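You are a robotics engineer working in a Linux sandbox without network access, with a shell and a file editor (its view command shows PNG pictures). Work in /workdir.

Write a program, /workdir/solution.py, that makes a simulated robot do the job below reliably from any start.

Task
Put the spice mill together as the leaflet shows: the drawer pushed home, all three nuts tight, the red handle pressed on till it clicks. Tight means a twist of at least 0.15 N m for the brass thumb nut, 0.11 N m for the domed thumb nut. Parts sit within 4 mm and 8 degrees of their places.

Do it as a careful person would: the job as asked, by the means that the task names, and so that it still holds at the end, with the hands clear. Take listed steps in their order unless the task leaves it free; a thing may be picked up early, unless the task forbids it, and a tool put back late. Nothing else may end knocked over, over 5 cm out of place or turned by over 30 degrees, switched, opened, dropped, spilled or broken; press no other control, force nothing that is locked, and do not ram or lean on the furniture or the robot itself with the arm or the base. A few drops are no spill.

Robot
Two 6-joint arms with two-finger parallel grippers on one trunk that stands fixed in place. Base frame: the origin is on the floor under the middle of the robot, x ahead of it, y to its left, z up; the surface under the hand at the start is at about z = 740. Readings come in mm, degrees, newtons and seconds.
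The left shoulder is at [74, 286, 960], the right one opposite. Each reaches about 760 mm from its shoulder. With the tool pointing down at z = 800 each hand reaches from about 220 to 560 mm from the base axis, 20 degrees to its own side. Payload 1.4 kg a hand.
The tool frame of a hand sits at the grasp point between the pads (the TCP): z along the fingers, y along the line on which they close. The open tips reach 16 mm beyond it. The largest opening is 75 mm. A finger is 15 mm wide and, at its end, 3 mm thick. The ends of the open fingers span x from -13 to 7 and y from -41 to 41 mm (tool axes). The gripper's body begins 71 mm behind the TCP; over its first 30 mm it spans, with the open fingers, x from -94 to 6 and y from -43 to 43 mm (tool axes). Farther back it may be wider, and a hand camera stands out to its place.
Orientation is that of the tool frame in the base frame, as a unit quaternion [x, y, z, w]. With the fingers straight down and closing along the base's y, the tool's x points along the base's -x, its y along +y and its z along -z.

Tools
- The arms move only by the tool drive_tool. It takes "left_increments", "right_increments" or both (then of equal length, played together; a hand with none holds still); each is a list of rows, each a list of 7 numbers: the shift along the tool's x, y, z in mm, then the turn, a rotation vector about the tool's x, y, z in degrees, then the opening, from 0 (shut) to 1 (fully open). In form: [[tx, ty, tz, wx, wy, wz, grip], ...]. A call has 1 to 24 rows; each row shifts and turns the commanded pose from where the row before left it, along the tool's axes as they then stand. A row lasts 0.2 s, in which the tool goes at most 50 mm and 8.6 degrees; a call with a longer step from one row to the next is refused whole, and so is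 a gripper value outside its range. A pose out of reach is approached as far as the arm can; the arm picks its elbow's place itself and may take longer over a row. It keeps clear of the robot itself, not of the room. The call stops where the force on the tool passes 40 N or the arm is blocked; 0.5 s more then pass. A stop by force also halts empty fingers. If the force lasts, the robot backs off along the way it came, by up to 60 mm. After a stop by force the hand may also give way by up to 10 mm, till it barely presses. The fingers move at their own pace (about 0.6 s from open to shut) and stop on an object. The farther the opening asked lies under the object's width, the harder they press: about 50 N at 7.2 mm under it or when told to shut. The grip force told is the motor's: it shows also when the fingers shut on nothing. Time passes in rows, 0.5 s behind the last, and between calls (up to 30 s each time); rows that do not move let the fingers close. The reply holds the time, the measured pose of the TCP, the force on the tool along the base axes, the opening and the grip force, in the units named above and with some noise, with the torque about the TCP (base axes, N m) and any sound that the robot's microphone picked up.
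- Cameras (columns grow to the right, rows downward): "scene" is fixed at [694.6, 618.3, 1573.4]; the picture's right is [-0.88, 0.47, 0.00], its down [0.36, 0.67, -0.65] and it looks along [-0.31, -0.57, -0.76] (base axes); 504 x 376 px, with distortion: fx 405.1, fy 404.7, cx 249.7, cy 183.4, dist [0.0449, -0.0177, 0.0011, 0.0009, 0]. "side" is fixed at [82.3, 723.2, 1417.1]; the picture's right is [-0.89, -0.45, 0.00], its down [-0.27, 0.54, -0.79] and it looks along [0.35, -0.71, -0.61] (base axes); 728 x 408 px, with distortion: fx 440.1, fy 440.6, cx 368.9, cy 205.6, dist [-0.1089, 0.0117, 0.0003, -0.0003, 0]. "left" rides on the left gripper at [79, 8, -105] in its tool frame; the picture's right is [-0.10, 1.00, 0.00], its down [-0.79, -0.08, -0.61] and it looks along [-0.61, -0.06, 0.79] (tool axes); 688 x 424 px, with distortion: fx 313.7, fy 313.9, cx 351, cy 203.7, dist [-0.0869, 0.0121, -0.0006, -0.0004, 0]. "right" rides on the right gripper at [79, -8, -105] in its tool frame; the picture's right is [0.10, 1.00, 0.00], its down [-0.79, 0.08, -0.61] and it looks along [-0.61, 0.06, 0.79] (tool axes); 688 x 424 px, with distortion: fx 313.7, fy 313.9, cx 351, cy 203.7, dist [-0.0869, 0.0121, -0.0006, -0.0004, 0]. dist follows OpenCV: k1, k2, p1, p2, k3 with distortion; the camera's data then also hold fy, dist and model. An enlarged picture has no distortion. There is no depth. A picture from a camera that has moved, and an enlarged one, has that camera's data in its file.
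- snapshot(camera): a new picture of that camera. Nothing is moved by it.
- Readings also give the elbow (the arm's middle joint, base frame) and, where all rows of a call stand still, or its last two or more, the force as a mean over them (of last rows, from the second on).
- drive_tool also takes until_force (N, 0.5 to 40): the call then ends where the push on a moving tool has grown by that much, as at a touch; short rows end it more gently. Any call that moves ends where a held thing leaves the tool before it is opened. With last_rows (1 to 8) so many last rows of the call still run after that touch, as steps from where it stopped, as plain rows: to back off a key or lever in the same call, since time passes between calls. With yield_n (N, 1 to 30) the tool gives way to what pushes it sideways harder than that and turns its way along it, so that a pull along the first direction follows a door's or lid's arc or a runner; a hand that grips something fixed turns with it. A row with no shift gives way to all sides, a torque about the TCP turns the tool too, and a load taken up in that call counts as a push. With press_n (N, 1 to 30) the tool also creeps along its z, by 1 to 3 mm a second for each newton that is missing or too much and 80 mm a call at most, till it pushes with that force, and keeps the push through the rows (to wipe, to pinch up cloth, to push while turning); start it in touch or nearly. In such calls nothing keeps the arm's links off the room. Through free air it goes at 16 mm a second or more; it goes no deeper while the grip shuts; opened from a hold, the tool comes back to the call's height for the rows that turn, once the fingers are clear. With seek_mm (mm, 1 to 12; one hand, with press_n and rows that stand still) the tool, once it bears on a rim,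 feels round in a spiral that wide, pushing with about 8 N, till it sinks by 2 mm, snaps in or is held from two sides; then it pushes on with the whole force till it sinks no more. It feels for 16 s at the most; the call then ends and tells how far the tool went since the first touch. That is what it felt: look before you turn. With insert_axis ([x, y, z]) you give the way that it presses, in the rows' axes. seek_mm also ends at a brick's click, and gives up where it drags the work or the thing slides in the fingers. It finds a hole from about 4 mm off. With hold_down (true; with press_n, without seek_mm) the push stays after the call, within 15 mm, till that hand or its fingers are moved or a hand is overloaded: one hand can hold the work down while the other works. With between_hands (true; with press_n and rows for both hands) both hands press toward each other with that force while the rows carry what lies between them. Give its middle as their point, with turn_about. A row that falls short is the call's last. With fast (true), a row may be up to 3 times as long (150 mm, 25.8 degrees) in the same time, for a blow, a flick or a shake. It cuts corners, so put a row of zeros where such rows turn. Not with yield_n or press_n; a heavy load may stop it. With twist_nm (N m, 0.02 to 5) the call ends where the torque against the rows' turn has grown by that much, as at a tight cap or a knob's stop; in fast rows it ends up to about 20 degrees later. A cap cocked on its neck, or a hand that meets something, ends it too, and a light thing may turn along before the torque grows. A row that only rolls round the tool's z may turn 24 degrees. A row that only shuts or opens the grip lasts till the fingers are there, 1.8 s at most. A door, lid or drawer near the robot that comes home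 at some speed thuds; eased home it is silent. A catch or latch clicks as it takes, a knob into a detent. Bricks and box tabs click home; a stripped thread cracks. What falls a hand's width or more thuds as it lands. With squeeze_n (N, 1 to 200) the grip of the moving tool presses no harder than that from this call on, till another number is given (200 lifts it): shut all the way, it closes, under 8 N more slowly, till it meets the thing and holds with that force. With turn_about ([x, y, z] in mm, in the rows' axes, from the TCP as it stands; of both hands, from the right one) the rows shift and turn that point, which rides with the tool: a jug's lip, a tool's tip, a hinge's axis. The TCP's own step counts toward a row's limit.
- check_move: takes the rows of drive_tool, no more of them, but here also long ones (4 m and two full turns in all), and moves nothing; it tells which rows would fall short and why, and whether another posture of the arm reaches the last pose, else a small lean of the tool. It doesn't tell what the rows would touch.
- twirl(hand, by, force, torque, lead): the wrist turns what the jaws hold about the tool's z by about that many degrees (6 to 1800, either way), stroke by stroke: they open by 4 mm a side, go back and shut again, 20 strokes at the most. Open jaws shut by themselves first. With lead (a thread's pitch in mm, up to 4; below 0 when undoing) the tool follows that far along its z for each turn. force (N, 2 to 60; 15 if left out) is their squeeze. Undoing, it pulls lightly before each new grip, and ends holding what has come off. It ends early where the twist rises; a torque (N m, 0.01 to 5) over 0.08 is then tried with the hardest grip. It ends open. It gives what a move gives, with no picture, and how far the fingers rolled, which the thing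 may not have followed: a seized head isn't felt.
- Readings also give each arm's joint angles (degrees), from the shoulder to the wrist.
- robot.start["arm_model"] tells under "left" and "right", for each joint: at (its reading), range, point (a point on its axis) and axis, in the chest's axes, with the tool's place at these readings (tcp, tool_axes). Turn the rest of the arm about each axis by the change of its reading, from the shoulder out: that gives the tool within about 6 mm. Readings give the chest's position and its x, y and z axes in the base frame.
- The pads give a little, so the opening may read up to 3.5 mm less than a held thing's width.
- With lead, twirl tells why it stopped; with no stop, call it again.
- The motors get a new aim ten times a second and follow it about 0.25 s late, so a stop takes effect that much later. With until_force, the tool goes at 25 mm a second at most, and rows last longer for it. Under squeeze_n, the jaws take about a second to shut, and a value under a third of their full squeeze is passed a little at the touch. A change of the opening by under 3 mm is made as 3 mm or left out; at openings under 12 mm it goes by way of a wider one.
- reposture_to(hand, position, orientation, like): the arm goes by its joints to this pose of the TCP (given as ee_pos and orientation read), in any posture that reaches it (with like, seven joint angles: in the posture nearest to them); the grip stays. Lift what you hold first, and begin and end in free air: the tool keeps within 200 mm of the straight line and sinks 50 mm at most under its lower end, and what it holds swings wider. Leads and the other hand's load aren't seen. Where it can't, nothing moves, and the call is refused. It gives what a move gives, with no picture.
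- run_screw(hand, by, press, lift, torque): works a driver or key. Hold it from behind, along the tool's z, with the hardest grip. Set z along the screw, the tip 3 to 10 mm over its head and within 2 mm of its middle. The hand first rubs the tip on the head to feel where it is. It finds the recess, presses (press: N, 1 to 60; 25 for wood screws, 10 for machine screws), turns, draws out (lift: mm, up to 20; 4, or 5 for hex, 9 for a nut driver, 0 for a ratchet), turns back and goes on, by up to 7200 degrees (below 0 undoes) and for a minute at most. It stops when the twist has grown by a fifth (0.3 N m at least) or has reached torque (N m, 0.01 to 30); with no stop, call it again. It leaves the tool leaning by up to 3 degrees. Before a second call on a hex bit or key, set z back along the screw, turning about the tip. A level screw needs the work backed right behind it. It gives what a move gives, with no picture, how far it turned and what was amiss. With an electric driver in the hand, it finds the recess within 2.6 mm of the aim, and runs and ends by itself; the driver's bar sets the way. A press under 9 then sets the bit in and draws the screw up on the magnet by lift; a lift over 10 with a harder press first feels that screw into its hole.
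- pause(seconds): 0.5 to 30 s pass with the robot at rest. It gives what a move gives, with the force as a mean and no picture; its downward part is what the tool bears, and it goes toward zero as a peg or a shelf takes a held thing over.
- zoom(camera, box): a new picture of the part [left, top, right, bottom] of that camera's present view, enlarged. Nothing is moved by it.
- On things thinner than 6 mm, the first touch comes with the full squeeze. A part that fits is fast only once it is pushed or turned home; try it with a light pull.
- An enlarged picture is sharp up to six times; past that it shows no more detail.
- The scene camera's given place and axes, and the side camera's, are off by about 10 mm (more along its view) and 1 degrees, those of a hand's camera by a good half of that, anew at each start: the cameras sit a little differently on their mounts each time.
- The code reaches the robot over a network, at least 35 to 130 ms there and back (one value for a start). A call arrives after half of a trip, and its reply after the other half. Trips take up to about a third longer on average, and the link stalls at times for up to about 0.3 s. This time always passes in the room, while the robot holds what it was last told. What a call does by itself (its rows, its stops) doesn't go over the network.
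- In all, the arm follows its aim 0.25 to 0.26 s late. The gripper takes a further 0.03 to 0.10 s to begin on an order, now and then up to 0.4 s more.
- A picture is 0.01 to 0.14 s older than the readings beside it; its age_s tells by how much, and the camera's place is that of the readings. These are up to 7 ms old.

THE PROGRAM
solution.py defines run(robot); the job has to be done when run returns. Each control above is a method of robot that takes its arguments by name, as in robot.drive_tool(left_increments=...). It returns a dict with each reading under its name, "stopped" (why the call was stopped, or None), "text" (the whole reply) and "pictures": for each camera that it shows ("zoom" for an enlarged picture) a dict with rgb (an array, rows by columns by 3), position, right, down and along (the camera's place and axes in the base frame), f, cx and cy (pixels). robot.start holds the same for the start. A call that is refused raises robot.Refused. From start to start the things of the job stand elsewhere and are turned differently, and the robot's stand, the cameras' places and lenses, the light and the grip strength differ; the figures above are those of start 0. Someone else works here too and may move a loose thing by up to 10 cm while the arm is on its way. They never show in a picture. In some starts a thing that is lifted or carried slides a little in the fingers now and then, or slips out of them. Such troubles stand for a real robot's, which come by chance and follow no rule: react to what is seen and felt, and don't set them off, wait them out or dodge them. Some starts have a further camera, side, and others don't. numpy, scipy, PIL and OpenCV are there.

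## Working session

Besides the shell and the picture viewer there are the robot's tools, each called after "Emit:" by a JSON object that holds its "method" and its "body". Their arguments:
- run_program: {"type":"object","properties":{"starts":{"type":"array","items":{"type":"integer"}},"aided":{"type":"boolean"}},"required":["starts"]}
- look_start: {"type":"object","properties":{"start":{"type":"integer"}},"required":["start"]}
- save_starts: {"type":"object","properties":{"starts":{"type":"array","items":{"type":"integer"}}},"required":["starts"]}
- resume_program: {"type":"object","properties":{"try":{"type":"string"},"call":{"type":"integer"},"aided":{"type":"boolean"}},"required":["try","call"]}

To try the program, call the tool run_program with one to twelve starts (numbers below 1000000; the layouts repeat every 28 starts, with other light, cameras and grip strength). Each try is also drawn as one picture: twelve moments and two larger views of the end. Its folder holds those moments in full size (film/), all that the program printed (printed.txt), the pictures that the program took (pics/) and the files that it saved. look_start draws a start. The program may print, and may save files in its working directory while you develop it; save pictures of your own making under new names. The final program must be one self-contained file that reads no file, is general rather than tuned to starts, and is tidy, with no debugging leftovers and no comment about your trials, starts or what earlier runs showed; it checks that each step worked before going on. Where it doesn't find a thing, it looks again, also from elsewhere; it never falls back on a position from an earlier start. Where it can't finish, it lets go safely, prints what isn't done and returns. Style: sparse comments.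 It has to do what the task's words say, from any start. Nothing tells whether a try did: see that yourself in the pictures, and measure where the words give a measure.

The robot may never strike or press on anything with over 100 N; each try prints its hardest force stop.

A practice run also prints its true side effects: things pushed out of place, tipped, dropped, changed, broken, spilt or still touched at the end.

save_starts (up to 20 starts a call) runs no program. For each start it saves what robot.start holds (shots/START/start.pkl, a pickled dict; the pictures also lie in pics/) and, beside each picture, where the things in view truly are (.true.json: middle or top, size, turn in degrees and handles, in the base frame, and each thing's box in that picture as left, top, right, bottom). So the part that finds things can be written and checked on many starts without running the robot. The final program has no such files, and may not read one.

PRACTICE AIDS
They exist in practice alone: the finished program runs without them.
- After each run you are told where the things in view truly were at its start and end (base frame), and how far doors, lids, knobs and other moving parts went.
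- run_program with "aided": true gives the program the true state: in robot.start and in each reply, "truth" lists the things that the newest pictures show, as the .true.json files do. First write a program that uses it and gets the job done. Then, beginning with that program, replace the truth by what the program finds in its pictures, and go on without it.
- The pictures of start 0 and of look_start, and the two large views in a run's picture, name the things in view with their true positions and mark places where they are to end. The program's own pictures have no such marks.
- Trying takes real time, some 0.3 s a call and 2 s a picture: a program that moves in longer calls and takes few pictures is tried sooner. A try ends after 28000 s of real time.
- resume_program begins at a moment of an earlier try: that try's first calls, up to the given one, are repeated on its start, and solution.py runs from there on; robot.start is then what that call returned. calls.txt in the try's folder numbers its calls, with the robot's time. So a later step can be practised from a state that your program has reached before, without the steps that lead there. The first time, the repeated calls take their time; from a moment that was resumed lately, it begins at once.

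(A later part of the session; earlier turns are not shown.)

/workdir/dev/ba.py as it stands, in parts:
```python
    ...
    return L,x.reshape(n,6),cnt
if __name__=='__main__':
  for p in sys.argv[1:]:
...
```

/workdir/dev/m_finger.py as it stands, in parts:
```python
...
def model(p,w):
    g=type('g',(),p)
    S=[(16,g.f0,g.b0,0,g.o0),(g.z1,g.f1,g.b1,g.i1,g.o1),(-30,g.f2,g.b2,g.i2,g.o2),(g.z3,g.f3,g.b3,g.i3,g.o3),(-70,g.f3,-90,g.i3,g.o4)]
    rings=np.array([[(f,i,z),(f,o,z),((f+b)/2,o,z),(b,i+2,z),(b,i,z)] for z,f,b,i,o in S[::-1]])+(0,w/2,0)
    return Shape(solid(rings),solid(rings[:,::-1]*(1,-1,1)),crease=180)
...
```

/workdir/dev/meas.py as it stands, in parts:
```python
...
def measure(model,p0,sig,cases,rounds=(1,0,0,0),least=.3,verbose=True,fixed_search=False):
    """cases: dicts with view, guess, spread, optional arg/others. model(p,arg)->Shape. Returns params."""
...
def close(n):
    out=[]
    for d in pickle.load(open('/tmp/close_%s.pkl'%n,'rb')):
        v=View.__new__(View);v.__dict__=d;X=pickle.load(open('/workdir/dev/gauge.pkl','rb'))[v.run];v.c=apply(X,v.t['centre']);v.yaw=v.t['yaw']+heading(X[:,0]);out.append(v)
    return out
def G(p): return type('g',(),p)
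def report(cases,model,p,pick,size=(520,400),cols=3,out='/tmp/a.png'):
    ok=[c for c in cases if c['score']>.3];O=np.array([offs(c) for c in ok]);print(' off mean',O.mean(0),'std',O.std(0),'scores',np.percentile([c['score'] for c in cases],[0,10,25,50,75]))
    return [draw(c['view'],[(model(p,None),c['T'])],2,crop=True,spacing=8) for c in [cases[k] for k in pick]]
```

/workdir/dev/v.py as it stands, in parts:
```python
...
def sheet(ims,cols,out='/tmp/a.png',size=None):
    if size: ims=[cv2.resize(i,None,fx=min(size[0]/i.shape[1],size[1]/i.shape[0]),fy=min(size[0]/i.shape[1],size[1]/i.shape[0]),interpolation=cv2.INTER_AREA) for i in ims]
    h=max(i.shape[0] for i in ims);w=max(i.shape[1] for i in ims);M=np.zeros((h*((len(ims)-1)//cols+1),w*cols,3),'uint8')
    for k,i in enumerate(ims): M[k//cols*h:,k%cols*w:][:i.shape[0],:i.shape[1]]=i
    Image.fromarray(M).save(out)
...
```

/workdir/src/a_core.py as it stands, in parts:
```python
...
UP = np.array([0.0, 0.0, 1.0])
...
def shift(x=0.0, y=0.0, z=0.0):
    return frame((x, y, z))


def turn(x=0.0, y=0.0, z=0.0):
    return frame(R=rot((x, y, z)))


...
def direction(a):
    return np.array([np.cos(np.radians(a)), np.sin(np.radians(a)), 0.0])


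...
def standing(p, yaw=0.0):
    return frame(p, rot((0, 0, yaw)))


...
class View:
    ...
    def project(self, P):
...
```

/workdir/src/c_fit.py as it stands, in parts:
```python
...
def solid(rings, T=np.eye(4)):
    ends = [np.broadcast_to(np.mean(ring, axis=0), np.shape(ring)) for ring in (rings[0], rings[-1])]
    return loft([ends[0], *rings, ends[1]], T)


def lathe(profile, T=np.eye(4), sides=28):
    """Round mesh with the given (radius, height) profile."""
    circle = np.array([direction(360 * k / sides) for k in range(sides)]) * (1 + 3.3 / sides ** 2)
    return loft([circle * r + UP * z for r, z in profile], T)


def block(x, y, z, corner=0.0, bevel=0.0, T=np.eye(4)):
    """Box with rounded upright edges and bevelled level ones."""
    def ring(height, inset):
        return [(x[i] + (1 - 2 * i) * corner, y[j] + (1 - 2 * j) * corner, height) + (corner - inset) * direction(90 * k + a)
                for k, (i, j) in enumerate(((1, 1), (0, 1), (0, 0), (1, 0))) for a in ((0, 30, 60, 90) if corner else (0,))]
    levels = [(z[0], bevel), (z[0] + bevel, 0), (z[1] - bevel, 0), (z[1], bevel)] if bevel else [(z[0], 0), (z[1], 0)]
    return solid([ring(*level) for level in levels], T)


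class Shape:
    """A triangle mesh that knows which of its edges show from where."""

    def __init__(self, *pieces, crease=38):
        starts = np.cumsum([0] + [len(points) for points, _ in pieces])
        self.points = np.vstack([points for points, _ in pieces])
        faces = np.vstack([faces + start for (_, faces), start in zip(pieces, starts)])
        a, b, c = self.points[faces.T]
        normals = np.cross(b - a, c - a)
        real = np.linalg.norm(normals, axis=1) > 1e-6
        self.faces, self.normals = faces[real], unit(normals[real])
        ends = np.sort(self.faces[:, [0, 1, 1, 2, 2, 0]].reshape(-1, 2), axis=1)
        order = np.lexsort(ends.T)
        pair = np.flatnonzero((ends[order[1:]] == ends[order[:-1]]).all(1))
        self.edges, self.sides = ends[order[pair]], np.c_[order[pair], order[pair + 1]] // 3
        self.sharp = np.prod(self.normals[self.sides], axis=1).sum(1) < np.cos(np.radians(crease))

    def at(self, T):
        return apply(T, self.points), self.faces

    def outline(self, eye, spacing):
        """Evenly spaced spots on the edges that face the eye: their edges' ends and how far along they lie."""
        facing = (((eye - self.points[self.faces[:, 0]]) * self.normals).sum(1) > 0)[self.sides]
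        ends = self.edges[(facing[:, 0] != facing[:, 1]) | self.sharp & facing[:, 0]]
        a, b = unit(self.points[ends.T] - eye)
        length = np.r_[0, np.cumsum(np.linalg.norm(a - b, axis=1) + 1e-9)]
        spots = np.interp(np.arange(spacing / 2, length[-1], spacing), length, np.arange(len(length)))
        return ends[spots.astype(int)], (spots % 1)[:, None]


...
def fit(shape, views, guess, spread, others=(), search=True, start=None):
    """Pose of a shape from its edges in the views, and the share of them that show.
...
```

View /tmp/a.png

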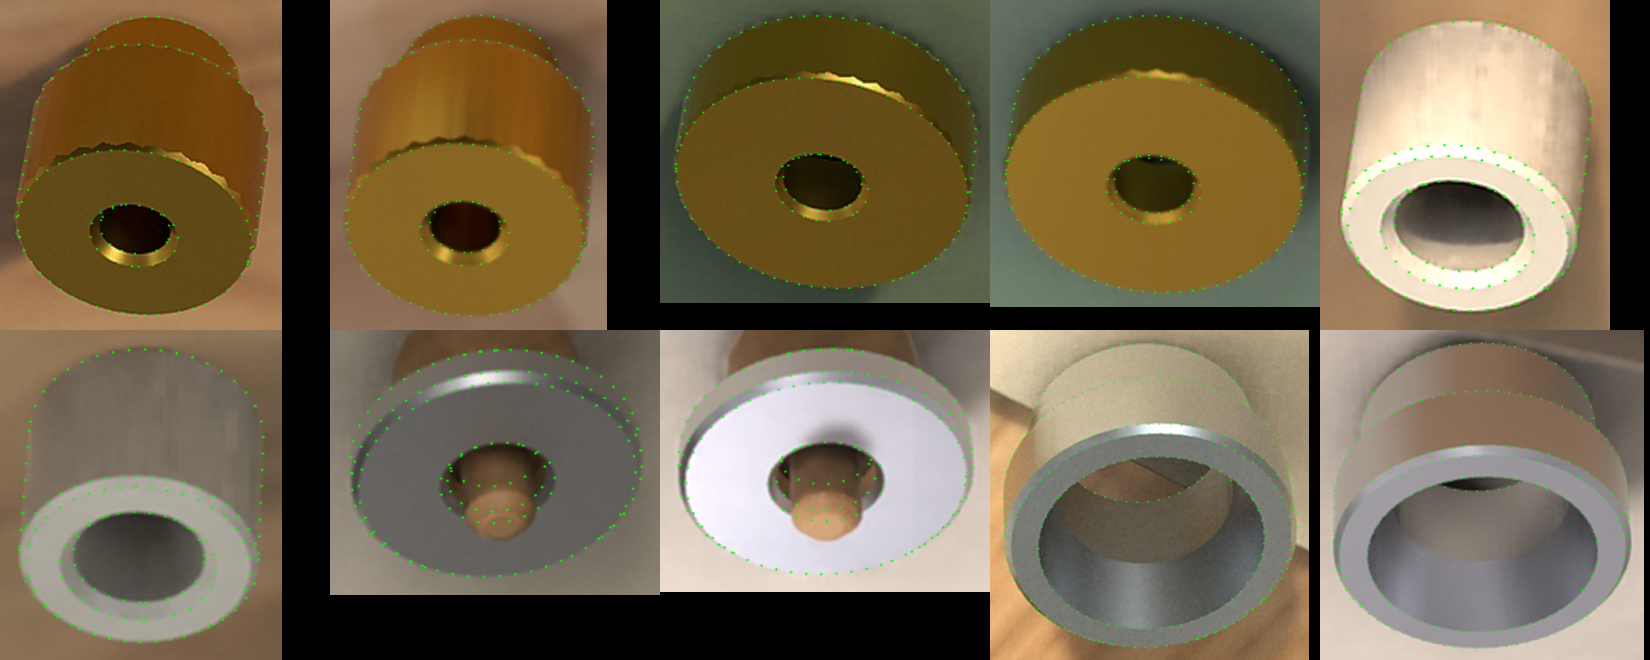

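```bash
cd /workdir/dev; cat > t_.py <<'EOF'
from meas import *
def crop(v,r,g=1.,h=30):
    uv=v.project(v.c+np.array(list(itertools.product((-r,r),(-r,r),(-h,h))))*.8);a=np.maximum(uv.min(0),0).astype(int);b=uv.max(0).astype(int)
    im=(255*(v.rgb[a[1]:b[1],a[0]:b[0]]/255.)**g).astype('uint8');return cv2.resize(im,None,fx=3,fy=3,interpolation=cv2.INTER_CUBIC)[::-1,::-1]
H=close('hopper');B=close('body')
sheet([crop(H[k],85,.55) for k in (2,5,12,20)]+[crop(B[k],95,.7,50) for k in (6,12)],2,size=(800,560))
print([(v.run,v.t['yaw']) for v in B[::3]],B[0].t,H[0].t)
EOF
python3 t_.py
```

```text
[('0', -90.0), ('1', -94.0), ('3', -90.0), ('4', -106.0), ('6', -62.0), ('7', -91.0), ('8', -89.0), ('10', -83.0)] {'name': 'wooden mill body', 'centre': [534.0, -60.0, 790.0], 'size': [144.0, 142.0, 100.0], 'yaw': -90.0, 'tilt': 0, 'foot_top_z': [740.0, 840.0]} {'name': 'iron hopper', 'centre': [471.0, 352.0, 775.0], 'size': [176.0, 84.0, 50.0], 'yaw': 81.0, 'tilt': 0, 'foot_top_z': [750.0, 800.0]}
```

View /tmp/a.png

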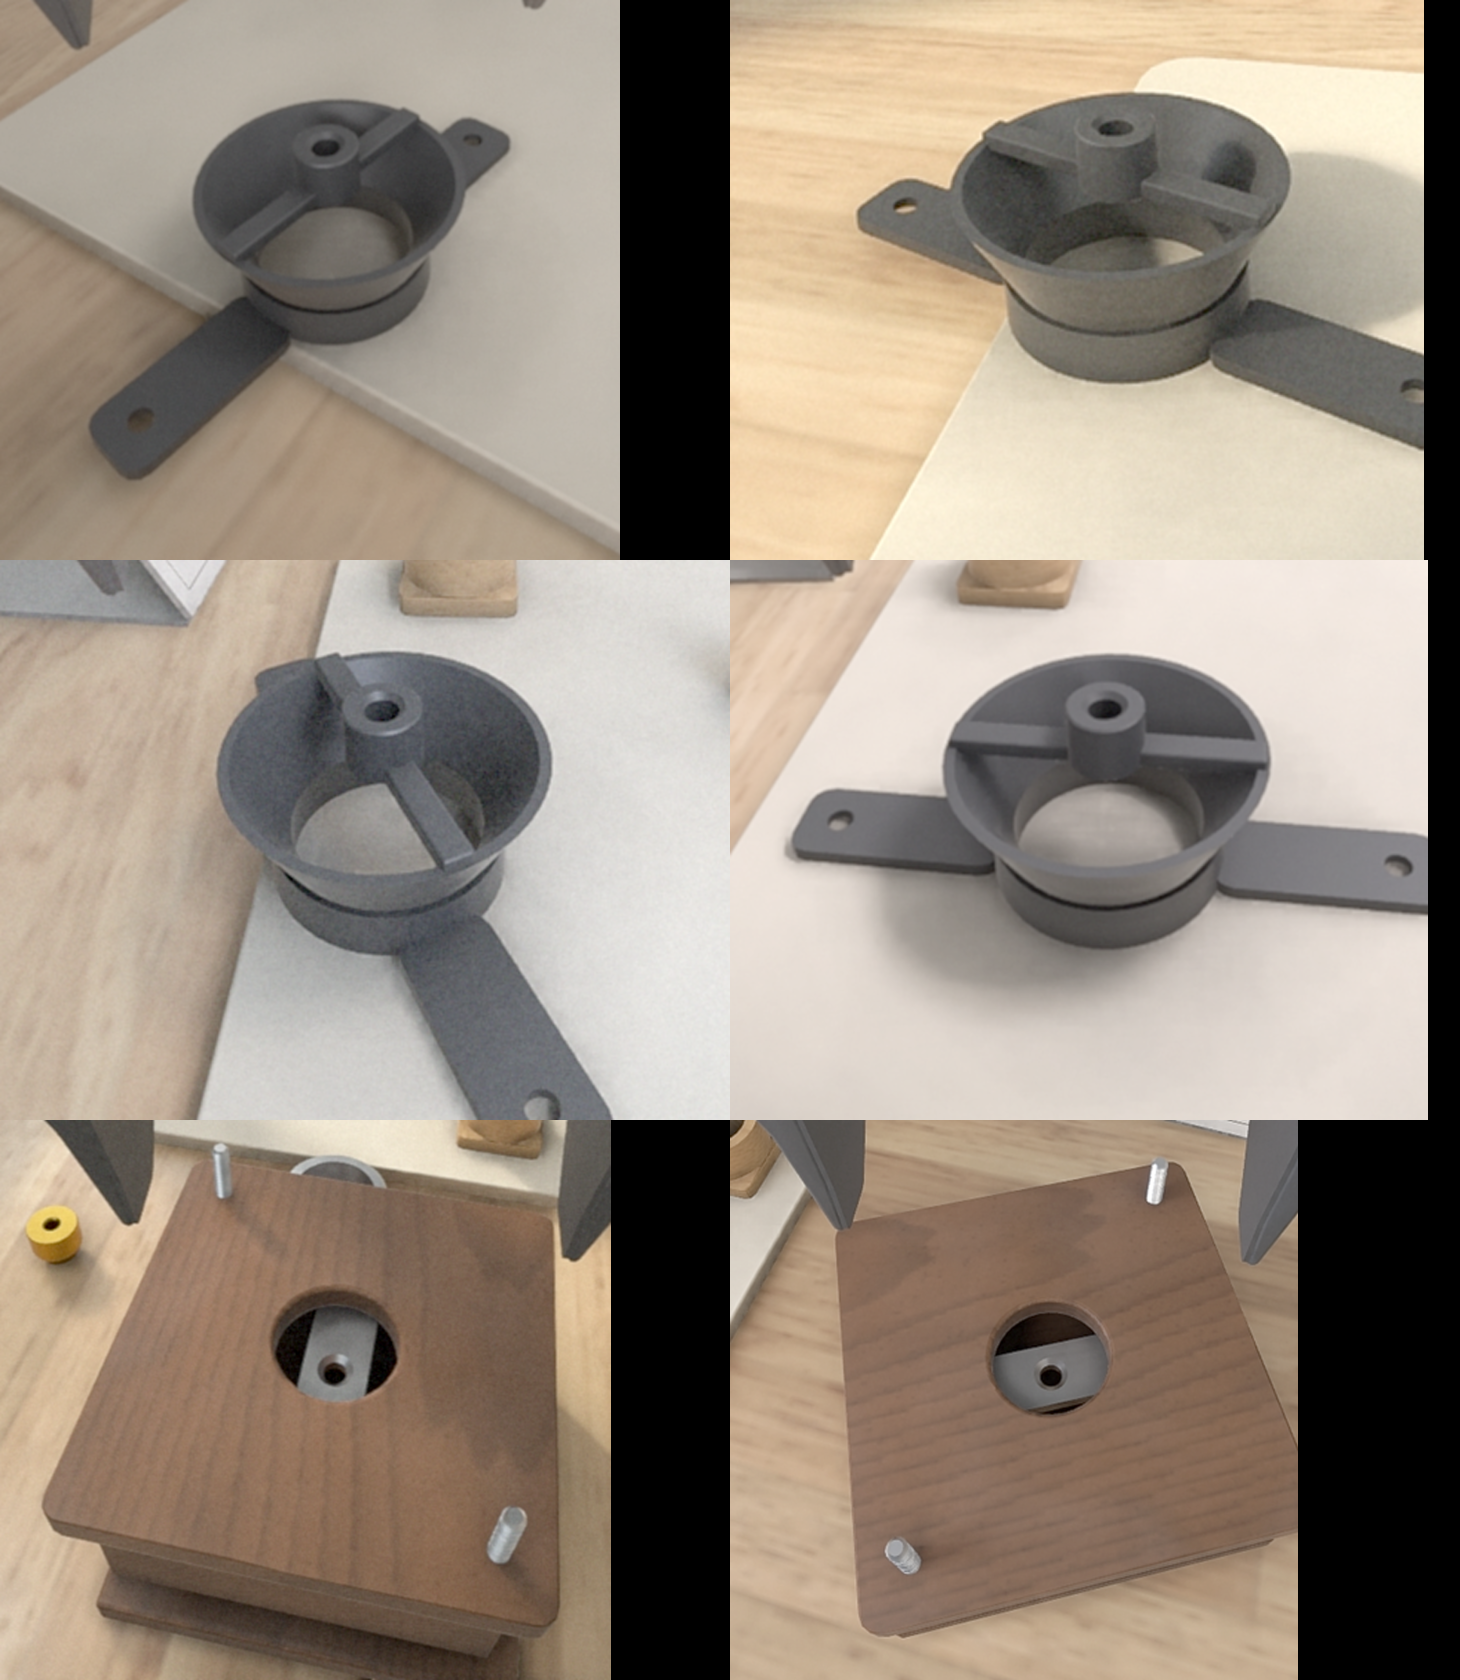

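```bash
cd /workdir/dev; cat > m_big.py <<'EOF'
from meas import *
def hopper(g):
    out=[lathe([(g.i,0),(g.r0,0),(g.r0,g.z0),(g.r1,g.z0),(g.r2,g.z2),(g.r3,g.z2),(g.i,g.z0)],sides=36),
      lathe([(g.hi,g.hz),(g.hr,g.hz),(g.hr,49.3),(g.hr-.7,50),(g.hc,50),(g.hi,50-g.hc+g.hi)],sides=20)]
    for a in (0,180):
        T=turn(z=a);out+=[block((9,g.bx),(-g.by,g.by),(g.b0,g.b1),T=T),block((g.a0,g.a1),(-g.ay,g.ay),(0,g.az),g.ac,T=T),lathe([(g.ah,g.az),(g.ah+.01,g.az),(g.ah,g.az+.02)],T@shift(g.ax),12)]
    return out
def body(g):
    out=[block((g.x0,g.x1),(-g.y0,g.y0),(0,g.z0),g.c0,1),block((-g.tx,g.tx),(-g.ty,g.ty),(g.z1,g.z2),g.c1,1),
      block((g.w0,g.w1),(g.wi,g.wo),(g.z0,g.z1)),block((g.w0,g.w1),(-g.wo,-g.wi),(g.z0,g.z1)),block((g.w1-10,g.w1-.1),(-g.wi,g.wi),(g.z0,g.z1)),
      lathe([(g.h,g.z2),(g.h+.01,g.z2),(g.h,g.z2+.02)])]
    for s in (1,-1): out+=[lathe([(0,g.z2),(g.sr,g.z2),(g.sr,g.sz-.8),(g.sr-.8,g.sz),(0,g.sz)],shift(s*g.sx,-s*g.sy),16)]
    return out
def drawer(g):
    out=[block((g.f0,g.f1),(-g.fy,g.fy),(g.fz0,g.fz),1.5,1),block((g.f1,g.x1),(-g.y,g.y),(0,g.fl))]
    out+=[block((g.f1,g.x1),y,(0,g.z),1.2,1) for y in ((-g.y,-g.y+g.t),(g.y-g.t,g.y))]+[block(x,(-g.y+.1,g.y-.1),(0,g.z-.02),1.2,1) for x in ((g.x1-g.t,g.x1-.02),(g.f1,g.f1+g.t2))]
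    out+=[lathe([(0,0),(g.kr0,0),(g.kr0,g.kz0),(g.kr,g.kz0),(g.kr,g.kz-1.5),(g.kr-1.5,g.kz),(0,g.kz)],shift(g.f0,0,g.kh)@turn(y=-90),16)]
    return out
def crank(g):
    return [lathe([(g.i,0),(g.r,0),(g.r,g.h-.8),(g.r-.8,g.h),(g.c,g.h),(g.i,g.h-g.c+g.i)]),block((8,g.x1),(-g.y,g.y),(g.z0,g.z1),1.5,.6),
      lathe([(0,g.z1),(g.pr,g.z1),(g.pr,g.pz-.8),(g.pr-.8,g.pz),(0,g.pz)],shift(g.px),16)]
M={'hopper':(hopper,dict(i=25.5,r0=30,z0=12,r1=27.5,r2=42,z2=38,r3=39.5,hi=4.4,hz=30,hr=9.5,hc=5.3,bx=41,by=3.5,b0=34,b1=40,a0=28,a1=88,ay=12,az=3.5,ac=5,ah=3.7,ax=76),lambda v:standing(v.c-UP*25,v.yaw)),
'body':(body,dict(x0=-71,x1=71,y0=72,z0=8,c0=6,tx=68,ty=68,z1=72,z2=80,c1=6,w0=-62,w1=62,wi=50,wo=62,h=21,sr=3,sz=100,sx=54,sy=54),lambda v:standing(v.c-UP*50,v.yaw+90)),
'drawer':(drawer,dict(f0=-44,f1=-36,fy=53,fz0=0,fz=42,x1=64,y=47,fl=4,z=38,t=6,t2=6,kr0=4,kz0=8,kr=9,kz=20,kh=21),lambda v:standing(v.c-UP*21,v.yaw+90)),
'crank':(crank,dict(i=4.5,r=11,h=16,c=5.3,x1=96,y=7,z0=0,z1=5,pr=3,pz=24,px=88),lambda v:standing(v.c-UP*12,v.yaw)@shift(-42.5)),
}
if __name__=='__main__':
  ims=[]
  for n in sys.argv[1:]:
    f,p0,g=M[n];model=lambda p,a:Shape(*f(G(p)));print(n)
    cases=[dict(view=v,guess=g(v),spread=(1,1,.6,.2,.2,.6)) for v in close(n) if v.t['tilt']<3]
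    for c in cases: c['T']=c['guess']
    p=measure(model,p0,{'*':3,'hi':.3,'hc':.3,'ah':.3,'sr':.2,'pr':.3,'c':.3,'i':.5,'c0':1,'c1':1,'ac':1},cases,rounds=(2,1,1,0,0),verbose=False,least=.1)
    ims+=report(cases,model,p,(2,6,12))
  sheet([(255*(i/255.)**.7).astype('uint8') for i in ims],3,size=(600,520))
EOF
export OMP_NUM_THREADS=1; time python3 m_big.py hopper body
```

```text
hopper
i=25.63(0.07), r0=31.18(0.08), z0=12.97(0.13), r1=29.31(0.13), r2=41.90(0.10), z2=35.65(0.09), r3=42.05(0.05), hi=4.19(0.09), hz=34.44(0.22), hr=10.15(0.05), hc=5.75(0.10), bx=40.91(0.14), by=3.98(0.05), b0=38.22(0.14), b1=38.27(0.10), a0=28.20(0.35), a1=88.36(0.12), ay=12.12(0.04), az=3.53(0.09), ac=6.23(0.31), ah=3.59(0.06), ax=76.70(0.10)
 off mean [ 0.05  0.59 -0.12 -0.01  0.02 -0.17] std [1.14 0.87 0.46 0.05 0.05 0.28] scores [0.75 0.77 0.78 0.81 0.82]
body
x0=-65.24(0.12), x1=75.59(0.26), y0=73.17(0.10), z0=2.18(0.14), c0=4.74(0.45), tx=71.19(0.07), ty=71.06(0.07), z1=72.26(0.18), z2=74.31(0.14), c1=7.00(0.27), w0=-62.55(0.13), w1=71.26(0.16), wi=47.62(0.13), wo=61.16(0.11), h=20.95(0.06), sr=2.87(0.06), sz=98.46(0.21), sx=54.40(0.11), sy=54.46(0.10)
 off mean [-0.58 -0.24 -0.03 -0.   -0.01  0.02] std [0.68 0.81 0.44 0.07 0.07 0.21] scores [0.48 0.53 0.57 0.61 0.64]
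real	0m26.257s
user	0m27.396s
sys	0m1.632s
```

View /tmp/a.png

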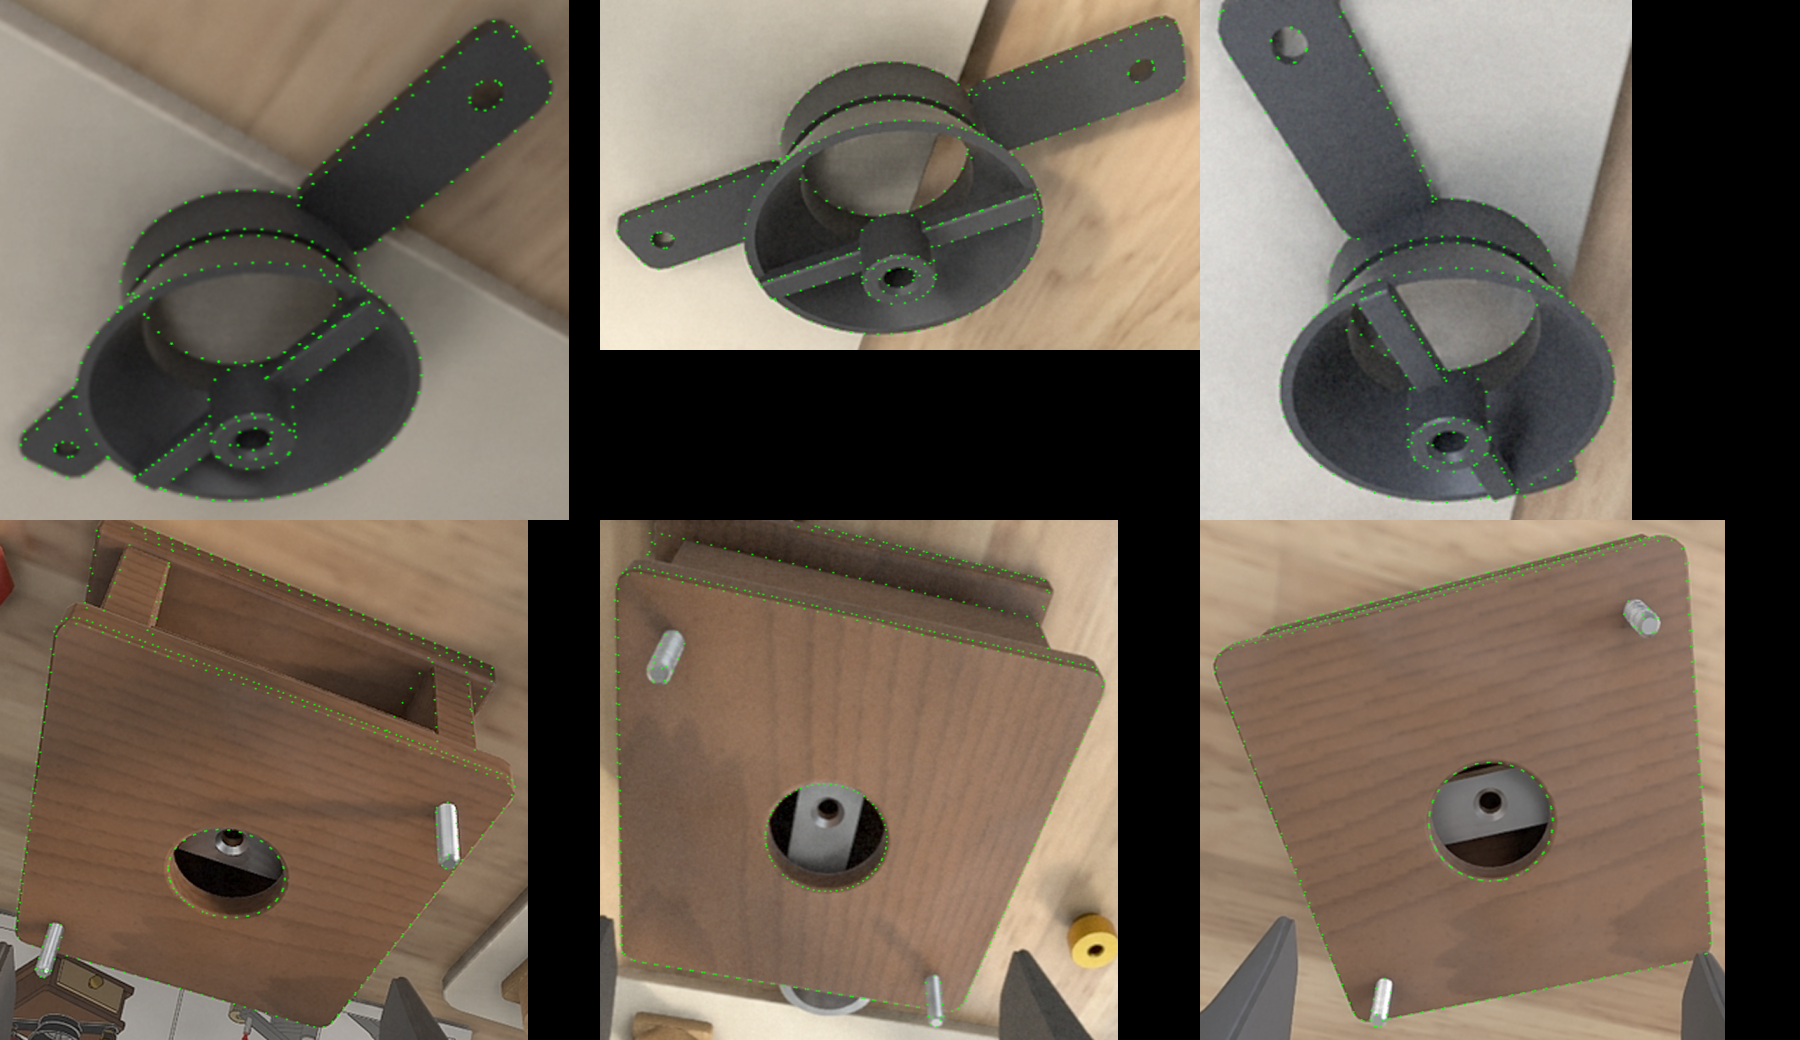

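```bash
cd /workdir/dev; python3 - <<'EOF'
p='m_big.py';s=open(p).read()
s=s.replace("x0=-71,x1=71,y0=72,z0=8,c0=6,tx=68,ty=68,z1=72,z2=80,c1=6,w0=-62,w1=62,wi=50,wo=62,h=21,sr=3,sz=100,sx=54,sy=54","x0=-63,x1=71,y0=72,z0=8,c0=4,tx=70.5,ty=70.5,z1=66,z2=75,c1=7,w0=-61,w1=61,wi=47.5,wo=61,h=21,sr=3,sz=99.5,sx=54,sy=54")
s=s.replace("rounds=(2,1,1,0,0)","rounds=(0,0,0,0) if n=='body' else (2,1,1,0,0)")
s=s.replace("'ac':1}","'ac':1,'z0':1,'z1':1}")
open(p,'w').write(s)
EOF
export OMP_NUM_THREADS=1; time python3 m_big.py body drawer crank
```

```text
body
x0=-64.49(0.11), x1=71.93(0.21), y0=72.52(0.09), z0=11.50(0.13), c0=3.17(0.43), tx=70.94(0.07), ty=70.87(0.07), z1=64.86(0.15), z2=74.97(0.13), c1=7.59(0.23), w0=-62.37(0.12), w1=61.71(0.33), wi=47.40(0.12), wo=62.19(0.10), h=20.68(0.06), sr=2.86(0.06), sz=99.05(0.22), sx=54.29(0.11), sy=54.31(0.10)
 off mean [-0.88 -0.42 -0.21 -0.02 -0.03 -0.03] std [0.6  0.75 0.45 0.06 0.06 0.24] scores [0.53 0.57 0.61 0.64 0.65]
drawer
f0=-44.38(0.22), f1=-35.63(0.22), fy=52.03(0.13), fz0=1.65(0.32), fz=43.09(0.12), x1=63.13(0.21), y=43.82(0.04), fl=0.43(0.16), z=38.26(0.09), t=1.45(0.04), t2=1.04(0.08), kr0=5.74(0.31), kz0=8.88(0.16), kr=9.59(0.17), kz=19.85(0.14), kh=21.66(0.28)
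 off mean [-0.   -0.14 -0.09  0.    0.02  0.03] std [0.81 1.45 0.33 0.09 0.07 0.23] scores [0.38 0.43 0.45 0.48 0.56]
crank
i=4.11(0.06), r=11.11(0.03), h=15.62(0.11), c=5.09(0.06), x1=96.36(0.10), y=6.62(0.02), z0=4.05(0.14), z1=5.48(0.13), pr=2.94(0.04), pz=23.28(0.17), px=88.40(0.10)
 off mean [ 0.58  0.28  0.09  0.02 -0.01  0.05] std [0.75 0.55 0.32 0.02 0.03 0.17] scores [0.57 0.61 0.7  0.72 0.76]
real	0m35.333s
user	0m30.572s
sys	0m8.453s
```

View /tmp/a.png

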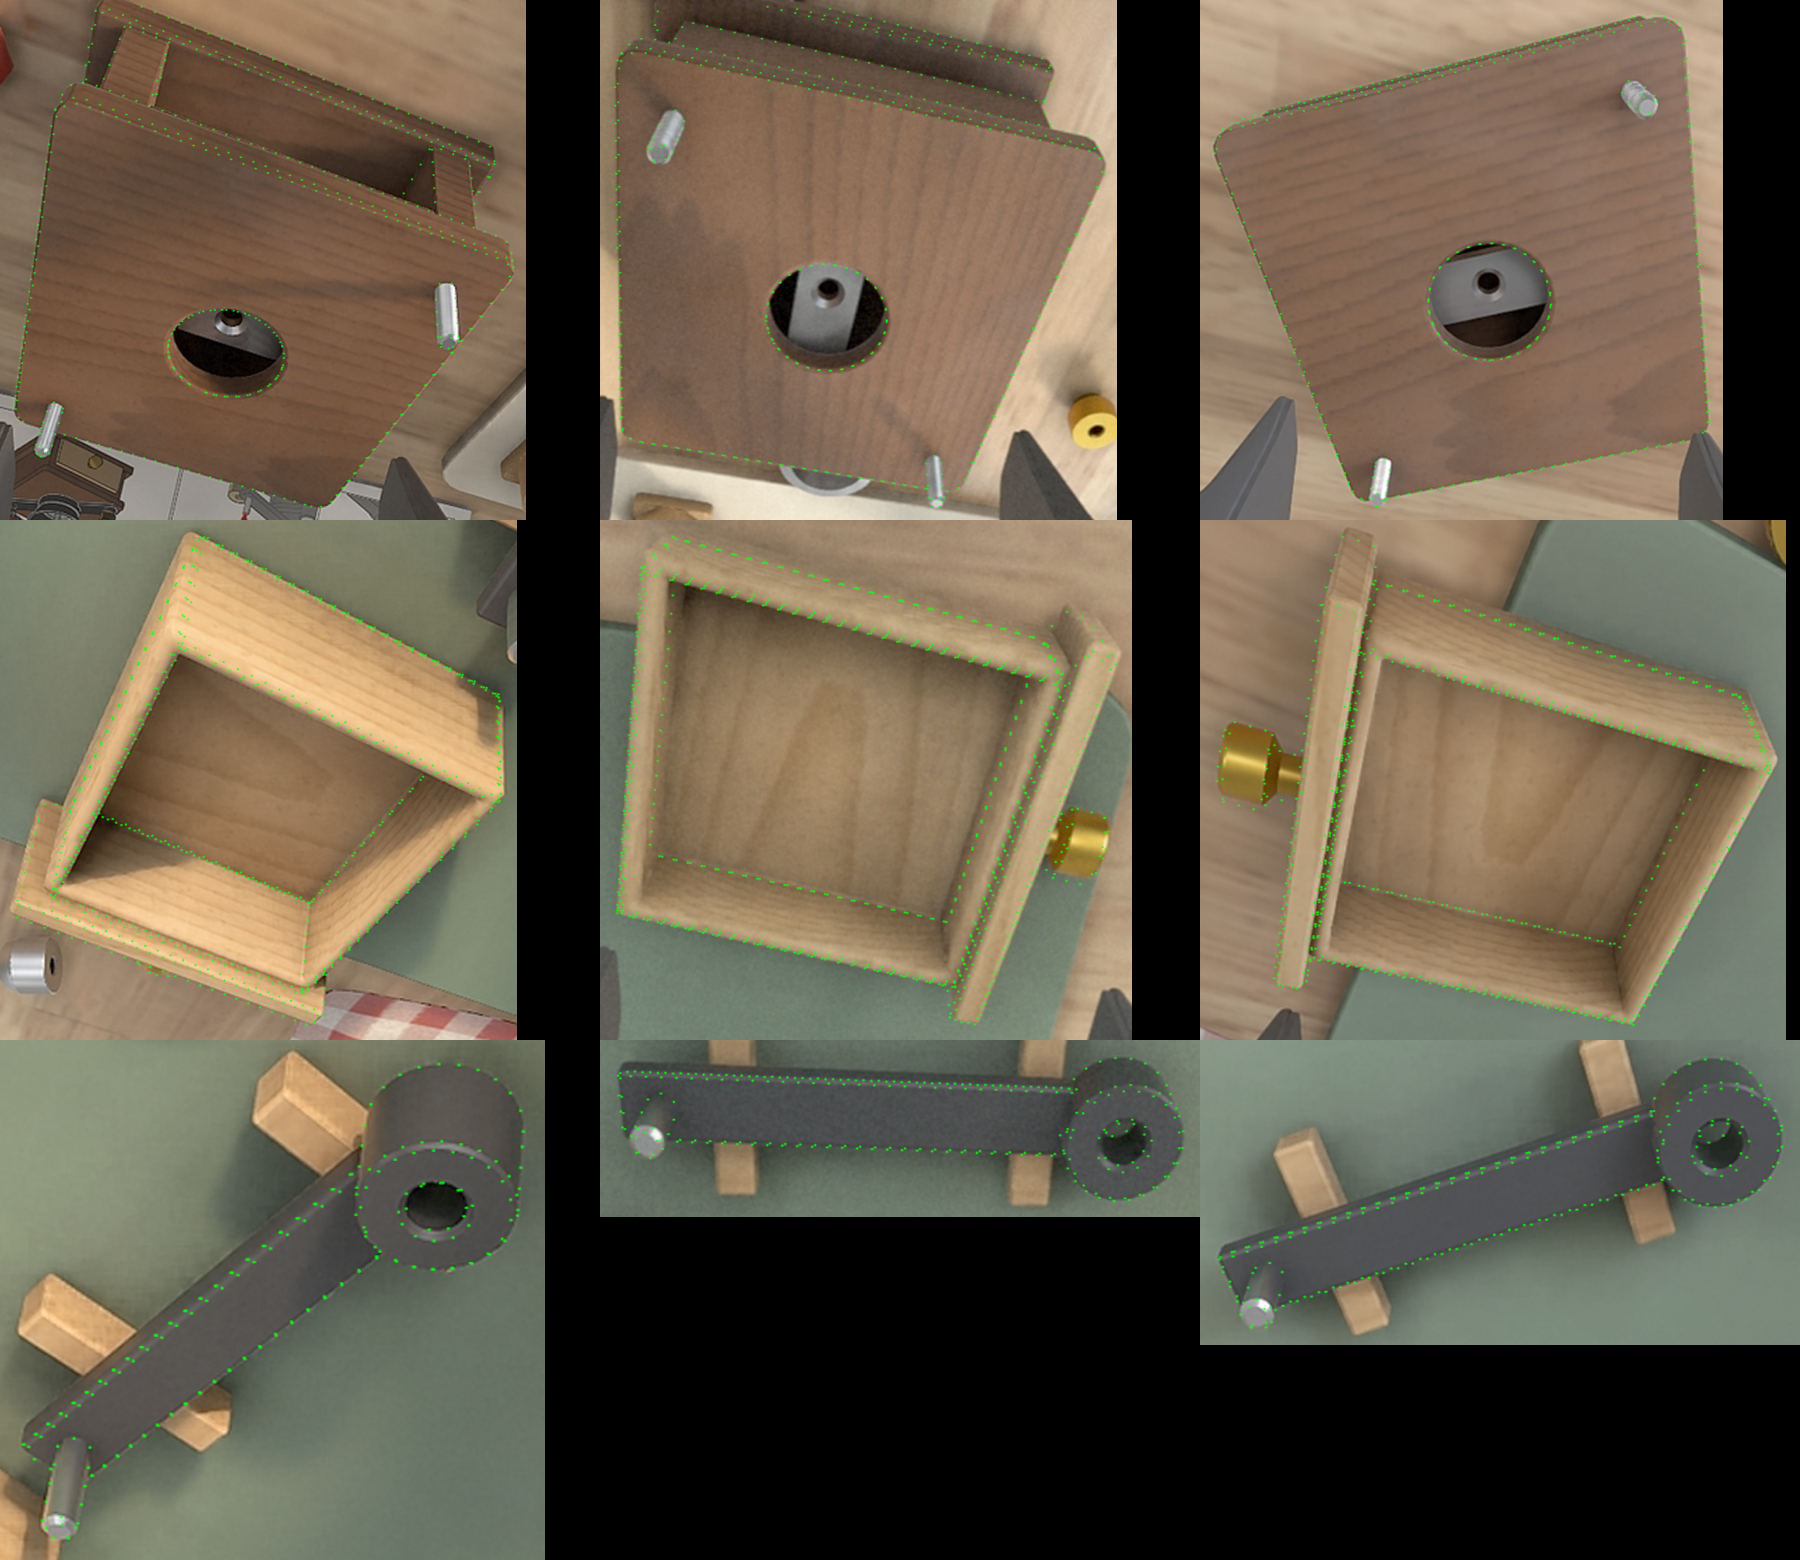

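```bash
cd /workdir; python3 - <<'EOF'
p='src/c_fit.py';s=open(p).read()
a=s.index('def block');b=s.index('class Shape')
s=s[:a]+'''def block(x, y, z, corner=0.0, inset=None, T=np.eye(4)):
    """Box with rounded upright edges. With insets, one for each height in z, its walls follow that profile."""
    def ring(height, inset):
        radius = max(corner - inset, 0.01)
        return [(x[i] + (1 - 2 * i) * (inset + radius), y[j] + (1 - 2 * j) * (inset + radius), height) + radius * direction(90 * k + a)
                for k, (i, j) in enumerate(((1, 1), (0, 1), (0, 0), (1, 0))) for a in ((0, 30, 60, 90) if corner else (45,))]
    return solid([ring(*level) for level in zip(z, inset or (0, 0))], T)


'''+s[b:]
open(p,'w').write(s)
p='dev/m_big.py';s=open(p).read()
a=s.index('def body');b=s.index("if __name__")
s=s[:a]+'''def body(g):
    out=[block((g.x0,g.x1),(-g.y0,g.y0),(0,g.z0),g.c0),block((-g.tx,g.tx),(-g.tx,g.tx),(g.z1,g.z2),g.c1),
      block((g.w0,g.w1),(g.wi,g.wo),(g.z0,g.z1)),block((g.w0,g.w1),(-g.wo,-g.wi),(g.z0,g.z1)),block((g.w1-10,g.w1-.1),(-g.wi,g.wi),(g.z0,g.z1)),
      lathe([(g.h,g.z2),(g.h+.01,g.z2),(g.h,g.z2+.02)])]
    for s in (1,-1): out+=[lathe([(0,g.z2),(g.sr,g.z2),(g.sr,g.sz-.8),(g.sr-.8,g.sz),(0,g.sz)],shift(s*54,-s*54),16)]
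    return out
def drawer(g):
    return [block((g.f0,g.f1),(-g.fy,g.fy),(0,g.fz),1),
      block((g.x0,g.x1),(-g.y,g.y),(0,2,g.z-2.6,g.z-1,g.z,g.z,g.z-1,g.z-2.6,g.fl),3,(1,0,0,.4,1.8,g.t-1.8,g.t-.4,g.t,g.t)),
      lathe([(0,0),(g.kr0,0),(g.kr0,g.kz0),(g.kr,g.kz1),(g.kr,g.kz-1.5),(g.kr-1.5,g.kz),(0,g.kz)],shift(g.f0,0,g.kh)@turn(y=-90),16)]
def crank(g):
    return [lathe([(g.i,0),(g.r,0),(g.r,g.h-.7),(g.r-.7,g.h),(g.c,g.h),(g.i,g.h-g.c+g.i)]),block((8,g.x1),(-g.y,g.y),(g.z0,g.z1),1),
      lathe([(0,g.z1),(g.pr,g.z1),(g.pr,g.pz-.8),(g.pr-.8,g.pz),(0,g.pz)],shift(g.px),16)]
def spindle(g):
    return [lathe([(0,10),(13.5,12),(g.b,g.bz),(g.r,g.bz),(g.r,g.z),(g.t,g.z+.5),(g.t,g.h-.8),(g.t-.8,g.h),(0,g.h)],sides=16),
      lathe([(0,0),(g.co,0),(g.co,g.cz),(g.ci,g.cz),(g.ci,5),(0,5)],shift(z=-2))]
def dome(g):
    return [lathe([(g.i,.7),(g.c,0),(g.r-.5,0),(g.r,.5),(g.r,g.z),(g.r1,g.z+.2),(g.r2,g.z+3),(g.r3,g.z+6),(g.r4,g.h-.8),(0,g.h),(0,10),(g.i,10)])]
def handle(g):
    return [lathe([(3,0),(g.r0,0),(g.r1,g.z1),(g.r2,g.z2),(g.r3,g.z3),(g.r4,g.z4),(g.r5,g.h),(0,g.h),(0,15),(3,15)],sides=20)]
def lying(v,h):
    if v.t['tilt']<45: return [standing(v.c-UP*h/2)]
    return [standing(v.c,a)@turn(y=90)@shift(z=-h/2) for a in range(0,360,20)]
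M={'hopper':(hopper,dict(i=25.5,r0=31,z0=13,r1=29,r2=42,z2=36,r3=39.5,hi=4.4,hz=34,hr=10,hc=5.5,bx=41,by=4,b0=33,b1=38,a0=28,a1=88,ay=12,az=3.5,ac=6,ah=3.6,ax=76.4),lambda v:standing(v.c-UP*25,v.yaw)),
'body':(body,dict(x0=-64,x1=72,y0=72,z0=12,c0=3,tx=70,z1=65,z2=75,c1=7.5,w0=-62,w1=62,wi=47.3,wo=62,h=20.6,sr=2.9,sz=99.5),lambda v:standing(v.c-UP*50,v.yaw+90)@shift(-1)),
'drawer':(drawer,dict(f0=-44,f1=-36,fy=53,fz=42,x0=-36,x1=64,y=45.5,fl=4,z=38,t=5,kr0=4,kz0=5,kz1=8,kr=9,kz=20,kh=21),lambda v:standing(v.c-UP*21,v.yaw+90)),
'crank':(crank,dict(i=4.2,r=11,h=16,c=5.1,x1=96,y=6.5,z0=0,z1=5.5,pr=3,pz=24,px=88),lambda v:standing(v.c-UP*12,v.yaw)@shift(-42.5)),
'spindle':(spindle,dict(b=7,bz=30,r=4,z=112,t=3,h=124,co=19,cz=30,ci=15),lambda v:standing(v.c-UP*62)),
'domed':(dome,dict(i=3.3,c=4,r=11,z=14,r1=10.5,r2=9.8,r3=7.6,r4=4,h=23),lambda v:lying(v,23)),
'handle':(handle,dict(r0=8,r1=12,z1=8,r2=13,z2=16,r3=12.5,z3=23,r4=9,z4=30,r5=4,h=33),lambda v:lying(v,33)),
}
'''+s[b:]
s=s.replace("""for v in close(n) if v.t['tilt']<3]
    for c in cases: c['T']=c['guess']""","""for v in close(n) if v.t['tilt']<3 or n in('domed','handle')]
    for c in cases:
        if isinstance(c['guess'],list):
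            c['spread']=(1.5,1.5,1.5,6,6,.01) if len(c['guess'])>1 else (1.5,1.5,.6,.2,.2,.01);sh=model(p0,0)
            c['T'],_,c['guess']=max([(*fit(sh,[c['view']],g,c['spread']),g) for g in c['guess']],key=lambda t:t[1])
        elif n=='spindle': c['spread']=(1,1,.6,1,1,.01)""").replace("rounds=(0,0,0,0) if n=='body' else (2,1,1,0,0)","rounds=(1,1,0,0) if n in('handle','domed','spindle') else (0,0,0,0)").replace("(2,6,12))","(2,12))").replace("ims],3,size=(600,520))","ims],4,size=(450,420))").replace("'z0':1,'z1':1}","'z0':.5,'z1':1,'t':.5,'r3':1}")
s=s.replace("block((9,g.bx),(-g.by,g.by),(g.b0,g.b1),T=T)","block((9,g.bx),(-g.by,g.by),(g.b0,g.b1),T=T)")
open(p,'w').write(s)
EOF
cd dev; export OMP_NUM_THREADS=1; python3 m_big.py body hopper > /tmp/o1; cat /tmp/o1; python3 m_big.py drawer crank spindle domed handle
```

```text
body
x0=-63.97(0.11), x1=71.66(0.26), y0=72.19(0.10), z0=10.57(0.14), c0=1.98(0.53), tx=70.24(0.06), z1=64.84(0.16), z2=74.73(0.13), c1=6.51(0.26), w0=-62.30(0.12), w1=62.18(0.33), wi=47.42(0.12), wo=61.79(0.09), h=20.47(0.06), sr=2.82(0.06), sz=99.08(0.21)
 off mean [-0.14 -0.48 -0.02 -0.01  0.04  0.02] std [0.64 0.79 0.44 0.06 0.07 0.24] scores [0.62 0.67 0.69 0.72 0.75]
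hopper
i=25.62(0.08), r0=31.19(0.08), z0=12.97(0.13), r1=29.33(0.13), r2=42.03(0.05), z2=35.76(0.07), r3=38.98(0.05), hi=4.20(0.10), hz=34.50(0.22), hr=10.15(0.05), hc=5.76(0.10), bx=41.08(0.14), by=3.98(0.05), b0=34.42(0.15), b1=38.26(0.10), a0=28.20(0.39), a1=88.38(0.12), ay=12.13(0.04), az=3.52(0.09), ac=6.33(0.31), ah=3.57(0.06), ax=76.72(0.10)
 off mean [ 0.06  0.59 -0.12 -0.01  0.03 -0.17] std [1.14 0.86 0.48 0.05 0.06 0.28] scores [0.72 0.73 0.75 0.78 0.8 ]
drawer
f0=-44.34(0.22), f1=-36.59(0.22), fy=52.98(0.08), fz=41.28(0.12), x0=-36.61(0.22), x1=64.04(0.21), y=46.30(0.04), fl=4.40(0.14), z=36.02(0.10), t=5.33(0.03), kr0=4.72(0.16), kz0=6.29(0.18), kz1=9.19(0.13), kr=8.76(0.09), kz=20.34(0.10), kh=21.28(0.18)
 off mean [-0.01  0.22  0.03  0.02  0.01 -0.02] std [0.46 0.63 0.56 0.08 0.1  0.25] scores [0.58 0.6  0.64 0.66 0.69]
crank
i=4.12(0.05), r=11.08(0.03), h=15.66(0.11), c=5.06(0.06), x1=96.15(0.11), y=6.71(0.03), z0=0.09(0.15), z1=4.95(0.13), pr=2.92(0.04), pz=23.49(0.17), px=88.37(0.10)
 off mean [ 0.6   0.24  0.07  0.   -0.01  0.  ] std [0.71 0.52 0.28 0.02 0.03 0.16] scores [0.62 0.68 0.71 0.73 0.77]
spindle
b=8.05(0.07), bz=29.18(0.19), r=3.92(0.03), z=109.72(0.22), t=2.83(0.06), h=123.43(0.22), co=21.04(0.05), cz=29.18(0.16), ci=15.45(0.06)
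 off mean [ 0.03  0.91 -0.11  0.15  0.03 -0.  ] std [0.63 1.23 0.27 0.14 0.1  0.  ] scores [0.6  0.66 0.71 0.73 0.75]
domed
i=3.14(0.28), c=4.05(0.19), r=10.91(0.02), z=13.67(0.05), r1=10.69(0.09), r2=10.02(0.04), r3=8.05(0.06), r4=5.37(0.96), h=22.72(0.55)
 off mean [-0.04 -0.39  0.09 -1.08  0.14 -0.  ] std [0.62 1.   0.23 2.78 0.6  0.02] scores [0.3  0.33 0.41 0.49 0.55]
handle
r0=8.89(0.04), r1=12.94(0.05), z1=9.99(0.17), r2=13.01(0.05), z2=17.77(0.51), r3=11.98(0.06), z3=26.01(0.12), r4=7.84(0.13), z4=31.17(0.11), r5=3.98(0.34), h=32.60(0.12)
 off mean [ 0.01 -0.01  0.27  0.42 -0.66  0.  ] std [0.97 1.92 0.97 6.33 3.48 0.02] scores [0.38 0.47 0.68 0.76 0.79]
```

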